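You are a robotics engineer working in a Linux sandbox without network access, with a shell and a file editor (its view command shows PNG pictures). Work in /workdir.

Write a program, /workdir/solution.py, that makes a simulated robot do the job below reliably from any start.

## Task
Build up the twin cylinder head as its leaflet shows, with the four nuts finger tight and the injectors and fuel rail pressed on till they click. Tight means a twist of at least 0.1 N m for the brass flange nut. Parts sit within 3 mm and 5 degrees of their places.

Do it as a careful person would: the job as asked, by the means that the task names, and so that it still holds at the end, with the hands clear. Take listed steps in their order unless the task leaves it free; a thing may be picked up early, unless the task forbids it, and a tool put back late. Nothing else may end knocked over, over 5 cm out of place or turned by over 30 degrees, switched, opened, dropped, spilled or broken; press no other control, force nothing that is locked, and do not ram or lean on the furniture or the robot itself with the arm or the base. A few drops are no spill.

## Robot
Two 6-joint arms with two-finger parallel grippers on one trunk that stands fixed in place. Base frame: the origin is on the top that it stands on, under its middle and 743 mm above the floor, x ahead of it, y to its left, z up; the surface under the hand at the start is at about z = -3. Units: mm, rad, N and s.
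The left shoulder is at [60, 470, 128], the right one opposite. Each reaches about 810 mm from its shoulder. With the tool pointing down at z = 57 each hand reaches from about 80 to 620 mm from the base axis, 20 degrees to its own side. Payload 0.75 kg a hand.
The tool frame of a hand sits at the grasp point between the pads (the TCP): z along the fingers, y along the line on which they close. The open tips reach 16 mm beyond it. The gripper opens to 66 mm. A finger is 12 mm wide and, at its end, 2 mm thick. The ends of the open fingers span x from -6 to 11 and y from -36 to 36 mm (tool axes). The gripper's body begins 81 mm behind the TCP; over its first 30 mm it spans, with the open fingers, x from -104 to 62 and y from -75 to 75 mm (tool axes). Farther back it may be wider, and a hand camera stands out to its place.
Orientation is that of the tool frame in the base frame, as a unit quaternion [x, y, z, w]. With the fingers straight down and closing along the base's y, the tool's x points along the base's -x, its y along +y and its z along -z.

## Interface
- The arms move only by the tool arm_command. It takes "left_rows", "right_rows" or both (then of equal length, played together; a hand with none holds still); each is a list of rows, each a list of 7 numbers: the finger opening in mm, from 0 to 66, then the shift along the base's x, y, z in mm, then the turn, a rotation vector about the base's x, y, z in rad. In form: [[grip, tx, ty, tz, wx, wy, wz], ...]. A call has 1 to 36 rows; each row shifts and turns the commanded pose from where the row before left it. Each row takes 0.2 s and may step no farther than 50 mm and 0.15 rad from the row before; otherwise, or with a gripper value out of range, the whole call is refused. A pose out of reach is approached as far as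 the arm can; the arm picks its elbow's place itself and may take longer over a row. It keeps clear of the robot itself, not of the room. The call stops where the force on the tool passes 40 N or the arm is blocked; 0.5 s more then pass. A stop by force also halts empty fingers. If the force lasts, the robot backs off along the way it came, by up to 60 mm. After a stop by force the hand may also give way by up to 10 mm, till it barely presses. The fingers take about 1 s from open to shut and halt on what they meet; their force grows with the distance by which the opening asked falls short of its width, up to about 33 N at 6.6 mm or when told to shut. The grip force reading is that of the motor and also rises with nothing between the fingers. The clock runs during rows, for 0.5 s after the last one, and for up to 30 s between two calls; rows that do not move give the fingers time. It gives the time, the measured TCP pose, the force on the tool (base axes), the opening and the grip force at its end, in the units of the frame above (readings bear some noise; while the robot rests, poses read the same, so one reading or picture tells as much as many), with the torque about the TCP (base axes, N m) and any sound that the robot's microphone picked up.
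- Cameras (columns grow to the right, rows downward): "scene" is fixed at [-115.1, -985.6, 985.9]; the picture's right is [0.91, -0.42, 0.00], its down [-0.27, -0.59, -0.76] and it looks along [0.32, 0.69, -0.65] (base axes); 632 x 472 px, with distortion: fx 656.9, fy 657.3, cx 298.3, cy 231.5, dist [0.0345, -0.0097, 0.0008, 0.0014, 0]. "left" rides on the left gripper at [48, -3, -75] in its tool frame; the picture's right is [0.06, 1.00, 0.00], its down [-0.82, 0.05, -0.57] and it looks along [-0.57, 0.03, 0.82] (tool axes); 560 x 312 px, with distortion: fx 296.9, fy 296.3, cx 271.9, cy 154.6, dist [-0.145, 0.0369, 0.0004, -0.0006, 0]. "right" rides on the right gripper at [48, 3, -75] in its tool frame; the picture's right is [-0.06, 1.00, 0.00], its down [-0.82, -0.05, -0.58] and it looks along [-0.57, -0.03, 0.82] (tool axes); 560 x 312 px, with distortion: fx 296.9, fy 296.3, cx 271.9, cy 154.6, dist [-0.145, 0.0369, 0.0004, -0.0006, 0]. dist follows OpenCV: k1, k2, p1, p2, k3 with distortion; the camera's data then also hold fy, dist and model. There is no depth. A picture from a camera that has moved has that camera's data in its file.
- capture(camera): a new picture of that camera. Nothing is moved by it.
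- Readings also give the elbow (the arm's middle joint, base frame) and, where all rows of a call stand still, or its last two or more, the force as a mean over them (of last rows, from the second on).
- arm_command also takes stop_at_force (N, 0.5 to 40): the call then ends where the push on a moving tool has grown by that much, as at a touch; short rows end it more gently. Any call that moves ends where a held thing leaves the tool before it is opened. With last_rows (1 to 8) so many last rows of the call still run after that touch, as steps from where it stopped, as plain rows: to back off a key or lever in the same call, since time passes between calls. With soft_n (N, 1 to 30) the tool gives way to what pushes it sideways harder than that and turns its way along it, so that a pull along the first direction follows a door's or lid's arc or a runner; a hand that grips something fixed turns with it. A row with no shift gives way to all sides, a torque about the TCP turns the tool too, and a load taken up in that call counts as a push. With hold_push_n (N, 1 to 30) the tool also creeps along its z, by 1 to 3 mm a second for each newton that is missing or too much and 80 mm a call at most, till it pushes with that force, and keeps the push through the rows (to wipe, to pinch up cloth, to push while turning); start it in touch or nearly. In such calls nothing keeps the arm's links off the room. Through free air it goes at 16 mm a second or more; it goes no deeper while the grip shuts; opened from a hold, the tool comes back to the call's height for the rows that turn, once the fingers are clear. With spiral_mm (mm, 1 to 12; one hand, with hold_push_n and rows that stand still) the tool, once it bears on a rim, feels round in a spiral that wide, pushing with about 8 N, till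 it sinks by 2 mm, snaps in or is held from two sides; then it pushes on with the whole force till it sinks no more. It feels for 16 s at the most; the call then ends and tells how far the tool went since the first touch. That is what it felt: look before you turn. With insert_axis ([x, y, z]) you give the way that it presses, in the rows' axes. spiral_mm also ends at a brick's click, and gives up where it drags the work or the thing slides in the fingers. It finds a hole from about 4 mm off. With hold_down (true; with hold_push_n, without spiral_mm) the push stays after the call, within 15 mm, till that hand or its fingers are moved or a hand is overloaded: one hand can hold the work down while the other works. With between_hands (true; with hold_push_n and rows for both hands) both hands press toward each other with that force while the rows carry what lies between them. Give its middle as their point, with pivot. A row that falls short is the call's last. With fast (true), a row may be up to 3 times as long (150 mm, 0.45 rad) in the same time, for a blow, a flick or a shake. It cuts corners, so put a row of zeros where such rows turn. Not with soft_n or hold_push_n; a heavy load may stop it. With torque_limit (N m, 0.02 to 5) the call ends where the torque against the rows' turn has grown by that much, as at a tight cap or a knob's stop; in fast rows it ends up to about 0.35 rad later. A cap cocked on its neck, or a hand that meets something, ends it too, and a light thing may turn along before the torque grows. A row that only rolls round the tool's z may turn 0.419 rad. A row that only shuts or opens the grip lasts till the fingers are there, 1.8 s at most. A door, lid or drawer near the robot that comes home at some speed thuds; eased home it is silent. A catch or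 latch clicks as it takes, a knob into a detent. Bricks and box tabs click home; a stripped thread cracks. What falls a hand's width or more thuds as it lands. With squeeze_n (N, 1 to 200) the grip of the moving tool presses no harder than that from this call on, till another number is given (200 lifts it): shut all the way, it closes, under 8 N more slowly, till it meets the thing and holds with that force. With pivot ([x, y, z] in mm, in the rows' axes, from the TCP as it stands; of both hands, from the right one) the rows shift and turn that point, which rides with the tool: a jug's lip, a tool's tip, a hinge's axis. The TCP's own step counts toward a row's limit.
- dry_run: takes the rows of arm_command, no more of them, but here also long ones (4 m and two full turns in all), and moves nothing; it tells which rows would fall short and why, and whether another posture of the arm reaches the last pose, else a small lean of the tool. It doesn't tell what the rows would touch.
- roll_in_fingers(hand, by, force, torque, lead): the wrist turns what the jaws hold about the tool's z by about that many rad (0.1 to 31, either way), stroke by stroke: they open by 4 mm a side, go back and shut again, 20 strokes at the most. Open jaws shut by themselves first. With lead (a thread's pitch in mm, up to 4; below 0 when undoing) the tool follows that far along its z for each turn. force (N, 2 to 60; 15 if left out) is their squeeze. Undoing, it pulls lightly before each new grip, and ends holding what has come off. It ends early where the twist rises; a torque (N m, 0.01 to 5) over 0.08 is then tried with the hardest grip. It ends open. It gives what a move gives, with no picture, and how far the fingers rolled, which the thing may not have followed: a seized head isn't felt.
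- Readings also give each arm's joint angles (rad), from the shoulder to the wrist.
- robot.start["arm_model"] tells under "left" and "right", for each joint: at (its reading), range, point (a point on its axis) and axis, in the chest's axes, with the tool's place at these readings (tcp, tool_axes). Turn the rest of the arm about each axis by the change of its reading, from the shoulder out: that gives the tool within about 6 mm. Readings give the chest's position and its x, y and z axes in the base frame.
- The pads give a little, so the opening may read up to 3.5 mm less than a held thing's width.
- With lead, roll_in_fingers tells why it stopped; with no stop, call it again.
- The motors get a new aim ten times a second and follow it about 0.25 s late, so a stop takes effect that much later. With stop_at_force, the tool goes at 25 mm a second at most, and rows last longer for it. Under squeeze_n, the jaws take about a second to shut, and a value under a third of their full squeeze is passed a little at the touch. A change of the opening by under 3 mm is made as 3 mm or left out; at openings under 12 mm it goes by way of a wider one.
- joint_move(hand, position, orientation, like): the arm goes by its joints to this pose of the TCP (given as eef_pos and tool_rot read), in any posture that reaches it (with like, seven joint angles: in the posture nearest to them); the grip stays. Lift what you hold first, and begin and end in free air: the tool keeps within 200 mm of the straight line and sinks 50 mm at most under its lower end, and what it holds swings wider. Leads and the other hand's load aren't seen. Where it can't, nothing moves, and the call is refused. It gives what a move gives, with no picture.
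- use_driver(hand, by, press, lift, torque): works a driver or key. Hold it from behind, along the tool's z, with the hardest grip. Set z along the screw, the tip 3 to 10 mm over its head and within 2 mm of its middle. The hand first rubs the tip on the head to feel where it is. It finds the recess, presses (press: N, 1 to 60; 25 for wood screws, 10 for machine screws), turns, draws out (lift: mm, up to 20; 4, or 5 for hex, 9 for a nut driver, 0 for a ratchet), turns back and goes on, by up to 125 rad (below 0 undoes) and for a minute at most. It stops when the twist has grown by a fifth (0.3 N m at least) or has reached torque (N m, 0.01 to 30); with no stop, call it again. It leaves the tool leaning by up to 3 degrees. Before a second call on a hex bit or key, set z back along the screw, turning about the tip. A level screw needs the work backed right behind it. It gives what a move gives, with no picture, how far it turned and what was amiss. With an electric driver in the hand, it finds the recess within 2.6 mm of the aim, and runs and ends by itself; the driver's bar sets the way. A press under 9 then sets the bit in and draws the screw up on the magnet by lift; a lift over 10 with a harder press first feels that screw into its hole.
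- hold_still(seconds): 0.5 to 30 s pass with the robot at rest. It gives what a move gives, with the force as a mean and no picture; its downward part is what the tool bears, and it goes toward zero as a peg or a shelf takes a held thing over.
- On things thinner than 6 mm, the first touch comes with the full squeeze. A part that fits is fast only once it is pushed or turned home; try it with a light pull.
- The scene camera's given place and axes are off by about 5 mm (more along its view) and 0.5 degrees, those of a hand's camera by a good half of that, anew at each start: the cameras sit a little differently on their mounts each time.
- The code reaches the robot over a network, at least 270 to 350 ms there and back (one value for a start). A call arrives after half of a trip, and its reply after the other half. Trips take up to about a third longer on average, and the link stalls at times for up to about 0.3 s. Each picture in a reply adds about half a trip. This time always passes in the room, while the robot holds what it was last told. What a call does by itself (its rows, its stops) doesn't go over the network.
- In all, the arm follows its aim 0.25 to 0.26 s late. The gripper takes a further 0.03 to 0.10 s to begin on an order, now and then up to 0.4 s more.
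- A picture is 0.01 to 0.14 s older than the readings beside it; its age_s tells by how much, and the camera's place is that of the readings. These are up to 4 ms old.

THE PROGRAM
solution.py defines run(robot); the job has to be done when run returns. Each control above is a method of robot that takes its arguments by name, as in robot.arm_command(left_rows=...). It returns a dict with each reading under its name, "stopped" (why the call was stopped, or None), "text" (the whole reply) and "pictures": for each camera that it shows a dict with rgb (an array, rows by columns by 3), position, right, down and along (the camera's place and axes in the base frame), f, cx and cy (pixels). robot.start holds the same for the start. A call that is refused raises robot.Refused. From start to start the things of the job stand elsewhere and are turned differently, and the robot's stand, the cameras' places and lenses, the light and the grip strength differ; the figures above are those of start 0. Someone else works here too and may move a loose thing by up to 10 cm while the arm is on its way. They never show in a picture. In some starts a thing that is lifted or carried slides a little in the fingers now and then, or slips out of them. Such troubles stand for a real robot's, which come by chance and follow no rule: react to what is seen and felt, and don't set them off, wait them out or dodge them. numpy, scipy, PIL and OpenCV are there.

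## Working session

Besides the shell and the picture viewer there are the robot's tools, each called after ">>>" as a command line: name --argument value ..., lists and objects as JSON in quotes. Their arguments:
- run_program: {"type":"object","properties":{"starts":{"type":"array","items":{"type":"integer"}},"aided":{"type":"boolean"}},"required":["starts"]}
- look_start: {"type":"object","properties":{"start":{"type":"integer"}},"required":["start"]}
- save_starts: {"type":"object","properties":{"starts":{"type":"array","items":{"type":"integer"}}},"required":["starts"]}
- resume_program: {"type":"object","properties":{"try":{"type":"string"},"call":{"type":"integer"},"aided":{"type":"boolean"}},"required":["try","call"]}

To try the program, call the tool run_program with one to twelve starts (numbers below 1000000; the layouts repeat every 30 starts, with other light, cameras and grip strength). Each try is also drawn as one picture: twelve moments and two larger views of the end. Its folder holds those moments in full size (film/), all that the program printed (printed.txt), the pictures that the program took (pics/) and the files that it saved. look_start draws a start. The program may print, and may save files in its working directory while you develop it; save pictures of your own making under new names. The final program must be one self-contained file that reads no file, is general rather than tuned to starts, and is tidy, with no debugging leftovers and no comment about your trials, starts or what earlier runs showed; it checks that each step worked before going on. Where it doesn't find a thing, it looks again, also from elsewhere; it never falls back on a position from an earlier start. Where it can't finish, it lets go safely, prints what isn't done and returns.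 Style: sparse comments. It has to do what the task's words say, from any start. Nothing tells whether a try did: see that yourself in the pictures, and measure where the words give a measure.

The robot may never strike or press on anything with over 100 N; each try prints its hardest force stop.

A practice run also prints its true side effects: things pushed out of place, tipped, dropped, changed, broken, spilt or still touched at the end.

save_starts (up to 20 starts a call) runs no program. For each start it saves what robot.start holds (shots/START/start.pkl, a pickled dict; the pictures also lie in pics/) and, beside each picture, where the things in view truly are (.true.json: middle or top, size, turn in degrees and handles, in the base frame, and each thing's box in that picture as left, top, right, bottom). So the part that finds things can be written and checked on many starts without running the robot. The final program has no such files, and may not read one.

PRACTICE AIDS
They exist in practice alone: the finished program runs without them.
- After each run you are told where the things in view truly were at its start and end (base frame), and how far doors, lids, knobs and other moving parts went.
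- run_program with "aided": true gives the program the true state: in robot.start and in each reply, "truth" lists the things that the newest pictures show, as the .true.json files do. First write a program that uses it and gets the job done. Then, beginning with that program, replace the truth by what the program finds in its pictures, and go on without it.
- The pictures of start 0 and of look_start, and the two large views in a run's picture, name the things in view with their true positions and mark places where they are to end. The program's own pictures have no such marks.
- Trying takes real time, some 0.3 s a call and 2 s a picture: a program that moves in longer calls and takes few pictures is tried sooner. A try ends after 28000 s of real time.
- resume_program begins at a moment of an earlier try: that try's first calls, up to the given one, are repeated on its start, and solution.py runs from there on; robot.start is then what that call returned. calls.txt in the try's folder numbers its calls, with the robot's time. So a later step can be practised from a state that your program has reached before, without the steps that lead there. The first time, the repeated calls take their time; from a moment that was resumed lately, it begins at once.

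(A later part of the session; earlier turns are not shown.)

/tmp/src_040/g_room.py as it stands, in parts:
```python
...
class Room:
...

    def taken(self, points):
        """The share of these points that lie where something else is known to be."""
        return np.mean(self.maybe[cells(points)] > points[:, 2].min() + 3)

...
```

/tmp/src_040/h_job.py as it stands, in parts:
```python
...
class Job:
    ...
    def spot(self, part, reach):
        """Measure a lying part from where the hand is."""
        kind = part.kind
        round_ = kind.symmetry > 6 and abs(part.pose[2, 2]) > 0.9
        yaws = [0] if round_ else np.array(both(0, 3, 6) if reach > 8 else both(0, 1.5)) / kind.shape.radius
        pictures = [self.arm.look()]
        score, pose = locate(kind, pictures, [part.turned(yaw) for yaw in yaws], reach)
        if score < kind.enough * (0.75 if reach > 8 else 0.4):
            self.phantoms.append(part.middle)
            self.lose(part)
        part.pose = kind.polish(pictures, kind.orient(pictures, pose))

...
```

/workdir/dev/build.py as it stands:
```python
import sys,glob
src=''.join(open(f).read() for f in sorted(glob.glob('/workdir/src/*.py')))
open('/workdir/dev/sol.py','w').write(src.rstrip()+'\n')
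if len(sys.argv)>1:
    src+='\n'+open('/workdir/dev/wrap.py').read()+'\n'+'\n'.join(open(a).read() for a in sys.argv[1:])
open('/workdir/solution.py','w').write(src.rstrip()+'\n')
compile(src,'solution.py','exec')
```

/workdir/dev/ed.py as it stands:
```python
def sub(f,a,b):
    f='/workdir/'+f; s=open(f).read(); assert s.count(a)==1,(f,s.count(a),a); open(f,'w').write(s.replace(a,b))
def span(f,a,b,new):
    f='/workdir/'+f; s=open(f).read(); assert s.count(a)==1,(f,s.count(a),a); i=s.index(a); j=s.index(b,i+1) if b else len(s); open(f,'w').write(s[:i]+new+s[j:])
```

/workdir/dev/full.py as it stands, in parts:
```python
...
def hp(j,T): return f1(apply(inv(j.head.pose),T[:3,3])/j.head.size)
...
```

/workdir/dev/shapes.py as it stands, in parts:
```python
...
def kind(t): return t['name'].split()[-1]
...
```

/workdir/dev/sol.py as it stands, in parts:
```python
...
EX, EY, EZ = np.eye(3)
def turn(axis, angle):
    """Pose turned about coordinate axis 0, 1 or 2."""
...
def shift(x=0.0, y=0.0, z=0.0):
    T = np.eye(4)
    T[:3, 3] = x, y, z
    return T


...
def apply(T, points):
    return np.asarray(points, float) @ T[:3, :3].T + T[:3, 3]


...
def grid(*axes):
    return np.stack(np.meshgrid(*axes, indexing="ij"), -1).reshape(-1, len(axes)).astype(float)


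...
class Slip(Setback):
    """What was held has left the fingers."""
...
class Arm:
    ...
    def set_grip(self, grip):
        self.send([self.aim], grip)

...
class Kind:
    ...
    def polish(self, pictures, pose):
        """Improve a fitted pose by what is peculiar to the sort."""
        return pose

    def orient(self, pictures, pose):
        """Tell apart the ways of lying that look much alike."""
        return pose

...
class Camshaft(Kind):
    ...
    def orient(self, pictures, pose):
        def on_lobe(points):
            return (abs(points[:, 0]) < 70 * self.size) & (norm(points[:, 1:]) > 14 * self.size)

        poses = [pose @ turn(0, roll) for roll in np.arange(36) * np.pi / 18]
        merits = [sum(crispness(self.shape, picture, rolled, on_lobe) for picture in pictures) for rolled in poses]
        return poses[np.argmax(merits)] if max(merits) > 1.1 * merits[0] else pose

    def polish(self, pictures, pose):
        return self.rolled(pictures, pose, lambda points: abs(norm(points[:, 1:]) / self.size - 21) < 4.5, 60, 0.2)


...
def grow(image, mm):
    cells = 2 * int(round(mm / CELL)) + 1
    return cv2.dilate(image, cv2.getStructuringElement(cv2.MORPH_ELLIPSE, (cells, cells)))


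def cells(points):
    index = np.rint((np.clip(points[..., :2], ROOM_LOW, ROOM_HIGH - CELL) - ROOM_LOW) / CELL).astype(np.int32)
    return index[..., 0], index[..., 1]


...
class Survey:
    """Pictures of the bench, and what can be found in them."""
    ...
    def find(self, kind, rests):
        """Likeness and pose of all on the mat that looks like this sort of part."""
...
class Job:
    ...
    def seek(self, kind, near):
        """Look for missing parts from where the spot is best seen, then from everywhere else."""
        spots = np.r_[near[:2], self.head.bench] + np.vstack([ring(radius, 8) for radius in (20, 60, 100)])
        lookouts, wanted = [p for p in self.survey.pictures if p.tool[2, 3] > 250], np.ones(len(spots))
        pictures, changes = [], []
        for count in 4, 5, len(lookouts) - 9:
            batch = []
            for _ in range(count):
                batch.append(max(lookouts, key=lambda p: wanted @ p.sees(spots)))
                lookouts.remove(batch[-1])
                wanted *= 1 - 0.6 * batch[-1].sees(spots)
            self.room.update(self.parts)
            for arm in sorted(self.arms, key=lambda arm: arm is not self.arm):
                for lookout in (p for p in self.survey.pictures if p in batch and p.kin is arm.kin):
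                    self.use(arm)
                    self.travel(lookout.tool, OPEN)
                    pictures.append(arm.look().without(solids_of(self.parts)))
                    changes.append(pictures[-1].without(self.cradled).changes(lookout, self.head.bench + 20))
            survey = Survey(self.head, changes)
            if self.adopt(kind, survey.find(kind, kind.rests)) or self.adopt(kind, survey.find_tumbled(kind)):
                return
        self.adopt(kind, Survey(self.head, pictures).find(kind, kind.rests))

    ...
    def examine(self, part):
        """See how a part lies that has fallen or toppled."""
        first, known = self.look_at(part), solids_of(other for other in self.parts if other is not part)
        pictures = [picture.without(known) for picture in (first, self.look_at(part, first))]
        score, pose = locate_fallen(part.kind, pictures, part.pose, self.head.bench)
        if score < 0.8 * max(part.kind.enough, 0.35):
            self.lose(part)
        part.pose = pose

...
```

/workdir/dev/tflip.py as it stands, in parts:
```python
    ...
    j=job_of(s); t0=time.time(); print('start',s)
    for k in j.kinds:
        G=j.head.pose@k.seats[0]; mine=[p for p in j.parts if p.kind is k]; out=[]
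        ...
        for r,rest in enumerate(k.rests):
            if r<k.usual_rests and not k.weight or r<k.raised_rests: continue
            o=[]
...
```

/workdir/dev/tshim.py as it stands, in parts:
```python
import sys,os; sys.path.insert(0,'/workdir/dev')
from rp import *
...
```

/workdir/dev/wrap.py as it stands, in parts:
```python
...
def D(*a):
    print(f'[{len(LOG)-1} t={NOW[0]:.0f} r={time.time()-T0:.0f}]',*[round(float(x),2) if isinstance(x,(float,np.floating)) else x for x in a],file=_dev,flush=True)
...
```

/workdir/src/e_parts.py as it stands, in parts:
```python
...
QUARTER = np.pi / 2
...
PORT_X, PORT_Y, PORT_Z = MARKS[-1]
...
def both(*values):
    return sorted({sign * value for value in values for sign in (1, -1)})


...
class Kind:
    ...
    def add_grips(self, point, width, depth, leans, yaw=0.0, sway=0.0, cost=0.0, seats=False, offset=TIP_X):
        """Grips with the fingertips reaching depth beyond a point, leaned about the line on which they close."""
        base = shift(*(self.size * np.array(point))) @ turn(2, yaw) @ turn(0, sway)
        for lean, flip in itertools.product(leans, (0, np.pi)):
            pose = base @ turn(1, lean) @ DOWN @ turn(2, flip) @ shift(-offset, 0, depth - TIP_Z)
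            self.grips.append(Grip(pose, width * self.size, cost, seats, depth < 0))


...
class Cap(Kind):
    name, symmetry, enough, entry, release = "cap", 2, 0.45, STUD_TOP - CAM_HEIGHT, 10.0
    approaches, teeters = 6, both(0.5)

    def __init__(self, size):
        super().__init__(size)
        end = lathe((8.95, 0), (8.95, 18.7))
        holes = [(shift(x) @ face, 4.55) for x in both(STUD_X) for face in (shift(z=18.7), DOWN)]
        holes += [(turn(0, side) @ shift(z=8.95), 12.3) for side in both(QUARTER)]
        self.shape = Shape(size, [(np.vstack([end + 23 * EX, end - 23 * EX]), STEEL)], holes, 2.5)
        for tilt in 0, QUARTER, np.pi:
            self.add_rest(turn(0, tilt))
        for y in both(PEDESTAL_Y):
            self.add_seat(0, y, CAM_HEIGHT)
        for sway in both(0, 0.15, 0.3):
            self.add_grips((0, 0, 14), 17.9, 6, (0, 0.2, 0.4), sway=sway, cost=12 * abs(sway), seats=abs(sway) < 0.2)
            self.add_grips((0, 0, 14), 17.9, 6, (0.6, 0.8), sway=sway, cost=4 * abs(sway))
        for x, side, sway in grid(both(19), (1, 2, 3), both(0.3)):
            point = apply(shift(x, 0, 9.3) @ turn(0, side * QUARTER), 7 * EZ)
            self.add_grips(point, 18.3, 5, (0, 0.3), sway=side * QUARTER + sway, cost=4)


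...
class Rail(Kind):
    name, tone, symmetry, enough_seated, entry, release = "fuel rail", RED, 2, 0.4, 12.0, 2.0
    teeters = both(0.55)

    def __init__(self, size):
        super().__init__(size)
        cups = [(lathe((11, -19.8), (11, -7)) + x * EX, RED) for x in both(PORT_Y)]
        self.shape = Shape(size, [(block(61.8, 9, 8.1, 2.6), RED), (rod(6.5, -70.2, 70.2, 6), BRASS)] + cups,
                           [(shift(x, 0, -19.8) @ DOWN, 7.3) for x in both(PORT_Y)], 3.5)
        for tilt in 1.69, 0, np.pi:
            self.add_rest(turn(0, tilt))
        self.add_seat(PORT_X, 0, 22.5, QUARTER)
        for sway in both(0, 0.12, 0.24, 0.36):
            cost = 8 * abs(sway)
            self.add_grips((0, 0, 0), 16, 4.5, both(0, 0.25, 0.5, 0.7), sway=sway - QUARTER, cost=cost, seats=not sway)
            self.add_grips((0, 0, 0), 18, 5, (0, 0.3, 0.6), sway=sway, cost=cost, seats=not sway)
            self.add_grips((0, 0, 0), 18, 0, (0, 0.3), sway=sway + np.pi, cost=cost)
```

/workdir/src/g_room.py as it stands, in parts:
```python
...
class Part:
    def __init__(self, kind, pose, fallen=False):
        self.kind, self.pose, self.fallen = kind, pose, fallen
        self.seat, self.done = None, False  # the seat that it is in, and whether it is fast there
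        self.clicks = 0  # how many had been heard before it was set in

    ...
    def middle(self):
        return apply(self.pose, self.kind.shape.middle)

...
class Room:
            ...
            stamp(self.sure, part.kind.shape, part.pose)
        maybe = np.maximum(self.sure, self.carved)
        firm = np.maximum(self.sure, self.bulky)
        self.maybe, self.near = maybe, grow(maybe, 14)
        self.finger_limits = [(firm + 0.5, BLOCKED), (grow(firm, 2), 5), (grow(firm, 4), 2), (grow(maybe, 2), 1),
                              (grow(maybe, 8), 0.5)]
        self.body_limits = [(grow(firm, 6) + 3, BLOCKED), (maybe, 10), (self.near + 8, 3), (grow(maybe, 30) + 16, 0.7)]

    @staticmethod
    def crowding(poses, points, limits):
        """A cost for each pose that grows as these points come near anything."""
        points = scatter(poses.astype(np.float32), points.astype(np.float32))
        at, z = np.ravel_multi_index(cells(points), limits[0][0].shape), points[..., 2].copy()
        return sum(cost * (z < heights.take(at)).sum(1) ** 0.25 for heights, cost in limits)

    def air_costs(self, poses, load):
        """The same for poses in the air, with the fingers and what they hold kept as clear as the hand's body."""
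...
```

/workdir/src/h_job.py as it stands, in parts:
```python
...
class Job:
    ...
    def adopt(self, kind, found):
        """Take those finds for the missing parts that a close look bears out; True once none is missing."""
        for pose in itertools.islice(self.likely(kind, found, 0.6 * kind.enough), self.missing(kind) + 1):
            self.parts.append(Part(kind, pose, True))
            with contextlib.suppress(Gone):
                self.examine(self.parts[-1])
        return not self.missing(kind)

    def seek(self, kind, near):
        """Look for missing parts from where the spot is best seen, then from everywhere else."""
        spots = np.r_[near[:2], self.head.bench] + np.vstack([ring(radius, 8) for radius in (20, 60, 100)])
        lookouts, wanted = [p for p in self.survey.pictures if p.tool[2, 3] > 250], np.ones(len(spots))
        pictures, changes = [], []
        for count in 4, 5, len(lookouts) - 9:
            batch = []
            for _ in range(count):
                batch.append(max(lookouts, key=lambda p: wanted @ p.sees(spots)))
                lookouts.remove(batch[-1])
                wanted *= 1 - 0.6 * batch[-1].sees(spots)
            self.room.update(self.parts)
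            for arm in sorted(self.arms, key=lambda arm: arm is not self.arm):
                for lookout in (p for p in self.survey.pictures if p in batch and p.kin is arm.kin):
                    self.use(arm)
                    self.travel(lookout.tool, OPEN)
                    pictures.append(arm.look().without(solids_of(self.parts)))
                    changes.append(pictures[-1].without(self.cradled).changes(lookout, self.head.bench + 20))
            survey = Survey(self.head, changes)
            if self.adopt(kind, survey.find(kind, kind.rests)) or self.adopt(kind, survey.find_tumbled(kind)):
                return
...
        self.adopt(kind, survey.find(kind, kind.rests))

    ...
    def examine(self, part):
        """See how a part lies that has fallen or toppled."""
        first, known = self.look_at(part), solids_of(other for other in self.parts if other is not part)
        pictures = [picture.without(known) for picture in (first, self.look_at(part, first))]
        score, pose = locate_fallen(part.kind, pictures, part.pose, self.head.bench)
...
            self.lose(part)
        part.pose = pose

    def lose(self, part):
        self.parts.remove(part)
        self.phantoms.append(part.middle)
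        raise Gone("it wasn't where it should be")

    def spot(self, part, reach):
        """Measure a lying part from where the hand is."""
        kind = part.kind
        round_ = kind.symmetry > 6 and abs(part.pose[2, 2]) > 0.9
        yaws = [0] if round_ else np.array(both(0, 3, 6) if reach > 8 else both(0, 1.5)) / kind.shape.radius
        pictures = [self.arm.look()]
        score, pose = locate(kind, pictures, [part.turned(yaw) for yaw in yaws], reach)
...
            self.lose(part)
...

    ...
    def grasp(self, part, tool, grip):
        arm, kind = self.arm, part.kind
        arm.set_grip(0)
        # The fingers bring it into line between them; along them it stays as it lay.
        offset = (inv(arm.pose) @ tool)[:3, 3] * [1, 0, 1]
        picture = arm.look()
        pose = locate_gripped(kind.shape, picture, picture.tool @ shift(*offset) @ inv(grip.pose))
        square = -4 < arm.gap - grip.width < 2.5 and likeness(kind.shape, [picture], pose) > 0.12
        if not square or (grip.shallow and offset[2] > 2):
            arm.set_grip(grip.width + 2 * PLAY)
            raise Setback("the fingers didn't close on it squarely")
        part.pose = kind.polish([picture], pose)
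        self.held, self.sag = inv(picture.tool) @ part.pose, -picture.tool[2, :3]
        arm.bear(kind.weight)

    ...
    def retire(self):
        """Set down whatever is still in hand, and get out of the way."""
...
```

```bash
cd /workdir; cat > /tmp/e.py <<'EOF'
import sys; sys.path.insert(0,'/workdir/dev')
from ed import *
sub('src/h_job.py','''        if score < kind.enough * (0.75 if reach > 8 else 0.4):
            self.lose(part)
        part.pose = kind.polish(pictures, kind.orient(pictures, pose))''','''        if score < kind.enough * (0.75 if reach > 8 and not part.fallen else 0.4):
            self.lose(part)
        part.pose = kind.polish(pictures, pose if part.fallen else kind.orient(pictures, pose))''')
sub('src/h_job.py','''        if score < 0.8 * max(part.kind.enough, 0.35):
            self.lose(part)
        part.pose = pose''','''        middle = apply(pose, part.kind.shape.middle)
        if score < 0.8 * max(part.kind.enough, 0.35) or middle[2] < self.room.fixed[cells(middle)] - 6:
            self.lose(part)
        part.pose = pose''')
sub('src/h_job.py','''        self.adopt(kind, Survey(self.head, pictures).find(kind, kind.rests))''','''        survey = Survey(self.head, pictures)
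        survey.on_mat &= grow(self.room.fixed, 10) < self.head.bench + 10
        self.adopt(kind, survey.find(kind, kind.rests))''')
span('src/g_room.py','    def taken(self','    @staticmethod','')
EOF
cat dev/ed.py; python3 /tmp/e.py; sed -n 92,104p src/g_room.py; grep -h "spot" runs/04[012]*/dev.txt | grep -v SETB | wc -l
```

```text
def sub(f,a,b):
    f='/workdir/'+f; s=open(f).read(); assert s.count(a)==1,(f,s.count(a),a); open(f,'w').write(s.replace(a,b))
def span(f,a,b,new):
    f='/workdir/'+f; s=open(f).read(); assert s.count(a)==1,(f,s.count(a),a); i=s.index(a); j=s.index(b,i+1) if b else len(s); open(f,'w').write(s[:i]+new+s[j:])
        maybe = np.maximum(self.sure, self.carved)
        firm = np.maximum(self.sure, self.bulky)
        self.maybe, self.near = maybe, grow(maybe, 14)
        self.finger_limits = [(firm + 0.5, BLOCKED), (grow(firm, 2), 5), (grow(firm, 4), 2), (grow(maybe, 2), 1),
                              (grow(maybe, 8), 0.5)]
        self.body_limits = [(grow(firm, 6) + 3, BLOCKED), (maybe, 10), (self.near + 8, 3), (grow(maybe, 30) + 16, 0.7)]

    @staticmethod
    def crowding(poses, points, limits):
        """A cost for each pose that grows as these points come near anything."""
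        points = scatter(poses.astype(np.float32), points.astype(np.float32))
        at, z = np.ravel_multi_index(cells(points), limits[0][0].shape), points[..., 2].copy()
        return sum(cost * (z < heights.take(at)).sum(1) ** 0.25 for heights, cost in limits)
1497
```

```bash
cd /workdir; cat > /tmp/e.py <<'EOF'
import sys; sys.path.insert(0,'/workdir/dev')
from ed import *
sub('src/h_job.py','reach > 8 and not part.fallen else','reach > 8 and not part.examined else')
sub('src/h_job.py','pose if part.fallen else kind.orient','pose if part.examined else kind.orient')
sub('src/h_job.py','''            self.lose(part)
        part.pose = pose
''','''            self.lose(part)
        part.pose, part.examined = pose, True
''')
sub('src/h_job.py','''        arm, kind = self.arm, part.kind
        arm.set_grip(0)
''','''        arm, kind = self.arm, part.kind
        arm.set_grip(0)
        part.examined = False
''')
sub('src/g_room.py','''        self.seat, self.done = None, False''','''        self.examined = False  # from two sides, since it was last touched
        self.seat, self.done = None, False''')
sub('src/e_parts.py','teeters = both(0.55)','teeters = both(0.3)')
EOF
python3 /tmp/e.py; python3 dev/build.py; sed -i 's/^    for k in j.kinds:$/    for k in j.kinds:\n        skip=len(sys.argv)>3 and k.name[:3] not in sys.argv[3:]/; s/if r<k.usual_rests and not/if skip or r<k.usual_rests and not/' dev/tflip.py; cd dev; timeout 560 python3 tflip.py '[0,13,14,17,22]' 1 fue inj; cd ..; dev/ln.sh 042_start164 1735 1765
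```

```text
start 0
   tappet 
   camshaft 
   cap 
   nut 
   injector r2: L32R1 L37R1 R26R1
   fuel rail r1: R0 R0 R0 | r2: R129tR5 R130tR5 L131tR5
start 13
   tappet 
   camshaft 
   cap 
   nut 
   injector r2: L48R3 L33R3 R28R3
   fuel rail r1: L3 R0 R1 | r2: R130tR5 R131tR4 R135tR4
start 14
   tappet 
   camshaft 
   cap 
   nut 
   injector r2: R27R2 R30R2 L29R2
   fuel rail r1: L3 L3 R0 | r2: R129tR4 R129tR4 L131tR6
start 17
   tappet 
   camshaft 
   cap 
   nut 
   injector r2: R29R3 R30R3 R30R3
   fuel rail r1: R2 L2 R0 | r2: R132tR5 L134tR6 R136tR5
start 22
   tappet 
   camshaft 
   cap 
   nut 
   injector r2: R34R0 R31R0 R25R1
   fuel rail r1: R0 R0 R0 | r2: R129tR5 R130tR5 R129tR5
1735  spot 0.74 [0.1 0.4 -0.3] z 0.1 tm [7.2 -0.4 0.5] tilt 180 yaw 103.0
1737  spot 0.77 [-0.1 0.2 -0.4] z -0.4 tm [7.3 -0.6 1.0] tilt 180 yaw 103.0
1742  grasp 0.70 gap 1.7 [0 -0.7 -0.9][-0.4 0 -0.3] at [15.2 -490.7 -72.9] tm [7.4 -1.2 2.2] tilt 178 yaw 103.0
1745  feel 0.24 gap -0.6 [0 -0.7 -0.9][-0.4 0 -0.3] at [-23.1 -286.9 -43.4] tm [5.7 0 2.0] tilt 151 yaw -30.0
1754  examine 0.77/180 tumbled 0.69/35 [-24.8 -289.0 -66.1] tm [7.5 -0.1 0.3] tilt 180 yaw -30.0
1754 plan right cost 26 grip 20 from [320.5 -406.9 11.7] (6.0, 0, 0) stage [322.8 -403.8 8.0]
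1756  spot 0.76 [0.3 -0.7 -0.2] z 0.1 tm [7.2 0.6 0.5] tilt 180 yaw -30.0
1758  spot 0.74 [0.1 -0.4 -0.7] z -0.5 tm [7.1 1.0 1.2] tilt 180 yaw -30.0
1762  grasp 0.70 gap 1.4 [0.2 0.8 0.2][-0.2 0 0.5] at [-24.1 -289.6 -72.8] tm [6.8 1.4 1.1] tilt 180 yaw -31.0
```

```bash
cd /workdir; cat > /tmp/e.py <<'EOF'
import sys; sys.path.insert(0,'/workdir/dev')
from ed import *
sub('src/e_parts.py','''    teeters = both(0.3)
''','')
sub('src/e_parts.py','''            self.add_grips((0, 0, 0), 18, 0, (0, 0.3), sway=sway + np.pi, cost=cost)
''','''        for x in both(PORT_Y):
            self.add_grips((x, 0, -16), 22, 3, both(2.35, 2.55), QUARTER, cost=8)
''')
sub('src/e_parts.py','6, both(0.5)','6, both(0.63)')
sub('src/e_parts.py','''        for x, side, sway in grid(both(19), (1, 2, 3), both(0.3)):
            point = apply(shift(x, 0, 9.3) @ turn(0, side * QUARTER), 7 * EZ)
            self.add_grips(point, 18.3, 5, (0, 0.3), sway=side * QUARTER + sway, cost=4)
''','''        for x, sway in grid(both(19), QUARTER * np.arange(1, 4)):
            self.add_grips(apply(shift(x, 0, 9.3) @ turn(0, sway), 7 * EZ), 18.3, 4, (0, 0.3), sway=sway, cost=4)
''')
EOF
python3 /tmp/e.py; python3 dev/build.py; cd dev; timeout 560 python3 tflip.py '[0,13,14,17,22]' 1 fue cap | grep -v ' $'
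```

```text
start 0
   cap r1: L26tR0 L26tR0 R25tR0 | r2: R51tR25tR0 R51tR25tR0 R51tR25tR0
   fuel rail r1: R0 L2 L2 | r2: R32R5 L36L6 R32R5
start 13
   cap r1: R28tR0 R29tR0 L26tR0 | r2: R51tR25tR0 L51tR26tR0 L52tL26tR0
   fuel rail r1: R1 R0 R0 | r2: R63R31R4 R31R4 L35R4
start 14
   cap r1: L26tR0 L26tR0 R25tR0 | r2: L51tL26tR0 L52tL26tR0 L51tL26tR0
   fuel rail r1: R0 R0 L3 | r2: R31R4 R32R4 L34R5
start 17
   cap r1: R25tR0 L26tR0 R40tR0 | r2: R51tR26tR0 R51tR26tR0 R51tR25tR0
   fuel rail r1: L2 R0 L0 | r2: L35R7 L35R6 R32R5
start 22
   cap r1: L26tR0 R25tR0 R25tR0 | r2: L51tL26tR0 R51tR25tR0 L52tL26tR0
   fuel rail r1: L1 L1 R0 | r2: R31R5 R31R5 R32R5
```

```bash
cd /workdir; cat > dev/e11.py <<'EOF'
# practice only: drops caps and the rail till they lie the wrong way up
RNG=np.random.default_rng(int(time.time()*1000)%2**31); DROP=[0]; LEFT=[0]
_bring=Job.bring
def bring(j,p,m,*a):
    up=m.source[2,2]; n=p.kind.name
    if (n=='cap' and up<.5) or (n=='fuel rail' and up<-.9) or n=='injector': LEFT[0]=0
    DROP[0]=LEFT[0]>0; LEFT[0]-=1
    try: return _bring(j,p,m,*a)
    finally: DROP[0]=0
Job.bring=bring
_follow=Arm.follow
def follow(a,path,*x,**k):
    if DROP[0] and len(path)>4:
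        DROP[0]=0; n=int(len(path)*RNG.uniform(.2,.6))
        if n: _follow(a,path[:n])
        _follow(a,path[n:n+2],a.gap+12); a.set_grip(0)
        D('! DROP',n,'of',len(path),hp(JOB[0],a.pose)); raise Slip('it slipped out of the fingers')
    return _follow(a,path,*x,**k)
Arm.follow=follow
_inst3=Job.install
def install(j,k,s):
    if k.name not in('cap','injector','fuel rail'): return
    LEFT[0]=5
    try: return _inst3(j,k,s)
    except Setback as e:
        D('! GAVEUP',e)
        if j.held is not None: j.retire()
Job.install=install
EOF
python3 dev/build.py dev/full.py dev/e11.py
```

```text
(no output)
```

>>> run_program --starts '[167,170,171]' --aided true

```text
start 167: the program ran to its end; ended at 1147 s after 487 calls; force stops 0; side effects: none; picture: runs/043_start167/film.png
truly, at the start (base frame, mm): shimmed tappet middle [452.0, 95.0, 11.0], turned 86.0 degrees; shimmed tappet middle [395.0, 382.0, 11.0], turned -98.0 degrees; shimmed tappet middle [399.0, 87.0, 11.0], turned 97.0 degrees; shimmed tappet middle [165.0, 288.0, 11.0], turned -3.0 degrees; camshaft middle [360.0, 170.0, 35.0], turned 177.0 degrees; cam bearing cap middle [220.0, -326.0, 7.0], turned -29.0 degrees; cam bearing cap middle [455.0, -210.0, 7.0], turned -65.0 degrees; brass flange nut middle [99.0, -44.0, 5.0], turned 139.0 degrees; brass flange nut middle [190.0, 29.0, 5.0], turned -29.0 degrees; brass flange nut middle [277.0, -230.0, 5.0], turned 144.0 degrees; brass flange nut middle [280.0, -471.0, 5.0], turned 168.0 degrees; port injector middle [391.0, -51.0, 7.0], turned -13.0 degrees; port injector middle [345.0, -241.0, 7.0], turned 29.0 degrees; fuel rail middle [371.0, -512.0, 8.0], turned 121.0 degrees; cylinder head leaflet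 middle [626.0, -72.0, 130.0], turned -93.0 degrees; long lead boot middle [313.0, 435.0, 9.0], turned -3.0 degrees
truly, at the end (base frame, mm): shimmed tappet middle [452.0, 95.0, 11.0], turned 86.0 degrees; shimmed tappet middle [395.0, 382.0, 11.0], turned -98.0 degrees; shimmed tappet middle [399.0, 87.0, 11.0], turned 97.0 degrees; shimmed tappet middle [165.0, 288.0, 11.0], turned -3.0 degrees; camshaft middle [360.0, 170.0, 35.0], turned 177.0 degrees; cam bearing cap middle [311.0, 35.0, 108.0], turned -93.0 degrees; cam bearing cap middle [301.0, -139.0, 108.0], turned -93.0 degrees; brass flange nut middle [99.0, -44.0, 5.0], turned 139.0 degrees; brass flange nut middle [190.0, 29.0, 5.0], turned -29.0 degrees; brass flange nut middle [277.0, -230.0, 5.0], turned 144.0 degrees; brass flange nut middle [280.0, -471.0, 5.0], turned 168.0 degrees; port injector middle [231.0, -85.0, 56.0], turned -94.0 degrees; port injector middle [235.0, -11.0, 56.0], turned -95.0 degrees; fuel rail middle [237.0, -48.0, 90.0], turned -93.0 degrees; long lead boot middle [313.0, 435.0, 9.0], turned -3.0 degrees; long lead boot middle [271.0, 430.0, 9.0], turned -3.0 degrees
The cylinder head is built up.

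start 170: the program ran to its end; ended at 1308 s after 554 calls; force stops 0; side effects: none; picture: runs/043_start170/film.png
truly, at the start (base frame, mm): shimmed tappet middle [469.0, 337.0, 4.0], turned -107.0 degrees; shimmed tappet middle [520.0, 104.0, 4.0], turned -16.0 degrees; shimmed tappet middle [594.0, 228.0, 4.0], turned 113.0 degrees; camshaft middle [341.0, 205.0, 31.0], turned -175.0 degrees; cam bearing cap middle [141.0, -1.0, 0.0], turned 53.0 degrees; cam bearing cap middle [82.0, -151.0, 0.0], turned -22.0 degrees; brass flange nut middle [391.0, -354.0, -3.0], turned -98.0 degrees; brass flange nut middle [403.0, -271.0, -3.0], turned 94.0 degrees; brass flange nut middle [131.0, -107.0, -3.0], turned -75.0 degrees; brass flange nut middle [327.0, -245.0, -3.0], turned 143.0 degrees; port injector middle [451.0, -60.0, 0.0], turned -35.0 degrees; port injector middle [627.0, -302.0, 0.0], turned -99.0 degrees; fuel rail middle [204.0, -323.0, 1.0], turned -174.0 degrees; cylinder head leaflet middle [673.0, -47.0, 119.0], turned -93.0 degrees; long lead boot middle [310.0, 451.0, 0.0], turned -4.0 degrees; long lead boot middle [353.0, 456.0, 0.0], turned -4.0 degrees
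truly, at the end (base frame, mm): shimmed tappet middle [469.0, 337.0, 4.0], turned -107.0 degrees; shimmed tappet middle [520.0, 104.0, 4.0], turned -16.0 degrees; shimmed tappet middle [594.0, 228.0, 4.0], turned 113.0 degrees; camshaft middle [341.0, 205.0, 31.0], turned -175.0 degrees; cam bearing cap middle [340.0, -127.0, 110.0], turned 88.0 degrees; cam bearing cap middle [352.0, 64.0, 110.0], turned 86.0 degrees; brass flange nut middle [391.0, -354.0, -3.0], turned -98.0 degrees; brass flange nut middle [403.0, -271.0, -3.0], turned 94.0 degrees; brass flange nut middle [131.0, -108.0, -3.0], turned -75.0 degrees; brass flange nut middle [327.0, -245.0, -3.0], turned 143.0 degrees; port injector middle [263.0, -67.0, 54.0], turned -91.0 degrees; port injector middle [268.0, 15.0, 54.0], turned -93.0 degrees; fuel rail middle [270.0, -26.0, 90.0], turned -94.0 degrees; long lead boot middle [353.0, 456.0, 0.0], turned -4.0 degrees; long lead boot middle [310.0, 451.0, 0.0], turned -4.0 degrees; long lead boot middle [269.0, 462.0, 0.0], turned -4.0 degrees
The cylinder head is built up.

start 171: the program ran to its end; ended at 1476 s after 621 calls; force stops 0; side effects: none; picture: runs/043_start171/film.png
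truly, at the start (base frame, mm): shimmed tappet middle [489.0, 469.0, 11.0], turned 82.0 degrees; shimmed tappet middle [362.0, 325.0, 11.0], turned 94.0 degrees; shimmed tappet middle [537.0, 144.0, 11.0], turned 154.0 degrees; shimmed tappet middle [703.0, 271.0, 11.0], turned 134.0 degrees; camshaft middle [455.0, 293.0, 23.0], turned -82.0 degrees; cam bearing cap middle [470.0, 70.0, 7.0], turned -168.0 degrees; cam bearing cap middle [514.0, -22.0, 7.0], turned -25.0 degrees; brass flange nut middle [131.0, -168.0, 4.0], turned 50.0 degrees; brass flange nut middle [453.0, -125.0, 4.0], turned -125.0 degrees; brass flange nut middle [423.0, -186.0, 4.0], turned 28.0 degrees; brass flange nut middle [174.0, -244.0, 4.0], turned 108.0 degrees; port injector middle [514.0, -235.0, 7.0], turned -59.0 degrees; port injector middle [254.0, -271.0, 7.0], turned -4.0 degrees; fuel rail middle [226.0, -85.0, 8.0], turned -22.0 degrees; cylinder head leaflet middle [684.0, 3.0, 136.0], turned -96.0 degrees
truly, at the end (base frame, mm): shimmed tappet middle [489.0, 469.0, 11.0], turned 82.0 degrees; shimmed tappet middle [362.0, 325.0, 11.0], turned 94.0 degrees; shimmed tappet middle [537.0, 144.0, 11.0], turned 154.0 degrees; shimmed tappet middle [703.0, 271.0, 11.0], turned 134.0 degrees; camshaft middle [455.0, 293.0, 23.0], turned -82.0 degrees; cam bearing cap middle [356.0, -53.0, 111.0], turned -96.0 degrees; cam bearing cap middle [376.0, 127.0, 111.0], turned 84.0 degrees; brass flange nut middle [131.0, -168.0, 4.0], turned 50.0 degrees; brass flange nut middle [453.0, -125.0, 4.0], turned -125.0 degrees; brass flange nut middle [423.0, -186.0, 4.0], turned 28.0 degrees; brass flange nut middle [174.0, -244.0, 4.0], turned 108.0 degrees; port injector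 middle [286.0, 7.0, 58.0], turned -93.0 degrees; port injector middle [294.0, 84.0, 58.0], turned -97.0 degrees; fuel rail middle [294.0, 45.0, 93.0], turned 83.0 degrees; long lead boot middle [352.0, 520.0, 8.0], turned -6.0 degrees; long lead boot middle [312.0, 533.0, 8.0], turned -6.0 degrees
The cylinder head is built up.
```

```bash
cd /workdir; python3 dev/sm.py 043 | cut -c1-1800
```

```text
043_start167 [299.9 -56.1 73.0 -3.8 92.3] pics 26 missing [0, 0, 0, 0, 0, 0]
 80 cap: R2g22 94! DROP 14  e.50/82(80) seek0 R3g25 124! DROP 7  e.81/27(27) seek0 R1g24 154! DROP 3  e.51/90(90) seek0 R27g59s e.76/0(0) L0g20 m.48/z-1/r0(0) | 218 cap: R27g50s e.79/0(0) R0g20 m.55/z-0/r1(0) | 268 inj: R13g134s L1g2 snap m.73/z1/r0(0) | 320 inj: R33g85s R1g3 snap m.58/z0/r1(0) | 372 fue: R17g66s 384! DROP 22  e.72/97(97) seek0 R15g66s 412! DROP 14  e.71/180() seek0 R36g140s e.81/97(97) R5g63 ~ m.74/z2/r1(0) snap m.78/z1/r0(0) end 487 t1147 r996
043_start170 [347.2 -28.7 71.9 -3.1 101.5] pics 29 missing [0, 0, 0, 0, 0, 0]
 82 cap: L1g20 95! DROP 25  e.90/0(0) seek0 L1g20 126! DROP 11  e.66/90(90) seek0 L2g24 158! DROP 23  e.73/90(90) seek0 R26g50s e.81/0(0) L0g20 m.63/z-1/r0(0) | 224 cap: L26g50s e.86/0(0) R0g20 m.63/z-1/r1(0) | 270 inj: R20g132s L1g2 ~ m.68/z2/r1(0) snap m.57/z1/r2(0) | 338 inj: R22g84s R12g134s ~ R0g2 snap m.46/z1/r3(0) | 408 fue: R5g63 419!   11 (right ) held thing left tool, heard thud  e.73/97(97) seek0 R7g63 451! DROP 28  e.71/180() seek0 R32g147s 481!   7 (right ) held thing left tool  e.73/180() seek0 R32g147s e.78/97(97) R5g63 ~ m.89/z2/r0(0) snap m.75/z2/r0(0) end 554 t1308 r1111
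043_start171 [365.5 37.1 76.1 -6.3 96.1] pics 28 missing [0, 0, 0, 0, 0, 0]
 82 cap: R3g25 95! DROP 13  e.67/180() seek0 L11g20s 131! DROP 6  e.73/90() seek0 L44g71s [157 pick : not get round it] L36g71s e.90/0() R0g20 ~ ~ m.56/z-1/r0(None) | 216 cap: R65g55s e.86/90(90) R26g50s e.89/0(0) L0g20 m.66/z-1/r0(0) | 297 inj: R14g139s ~ L1g2 ~ snap m.66/z1/r2(0) | 353 inj: R16g139s ~ L1g2 snap m.66/z2/r3(0) | 422 fue: R13g66s 440! DROP 5  e.75/97(97) seek0 R13g66s 473! DROP 14  e.75/97(97) seek0 L6g69 507! DROP 26  e.81/97(97) seek0 L5g68 538! DROP 14  e.72/180(180) seek0 L32g147s e.84/97(97) L5g68 ~ m.74/z3/r1(0) snap m.85/z2/r1(0) end 621 t1476 r1284
```

```bash
cd /workdir; python3 dev/build.py dev/full.py; rm -rf /tmp/src_043; cp -r src /tmp/src_043; df -h /workdir | tail -1; du -sh runs cache
```

```text
/dev/vda        252G   14G   68G  18% /
9.3G	runs
3.0G	cache
```

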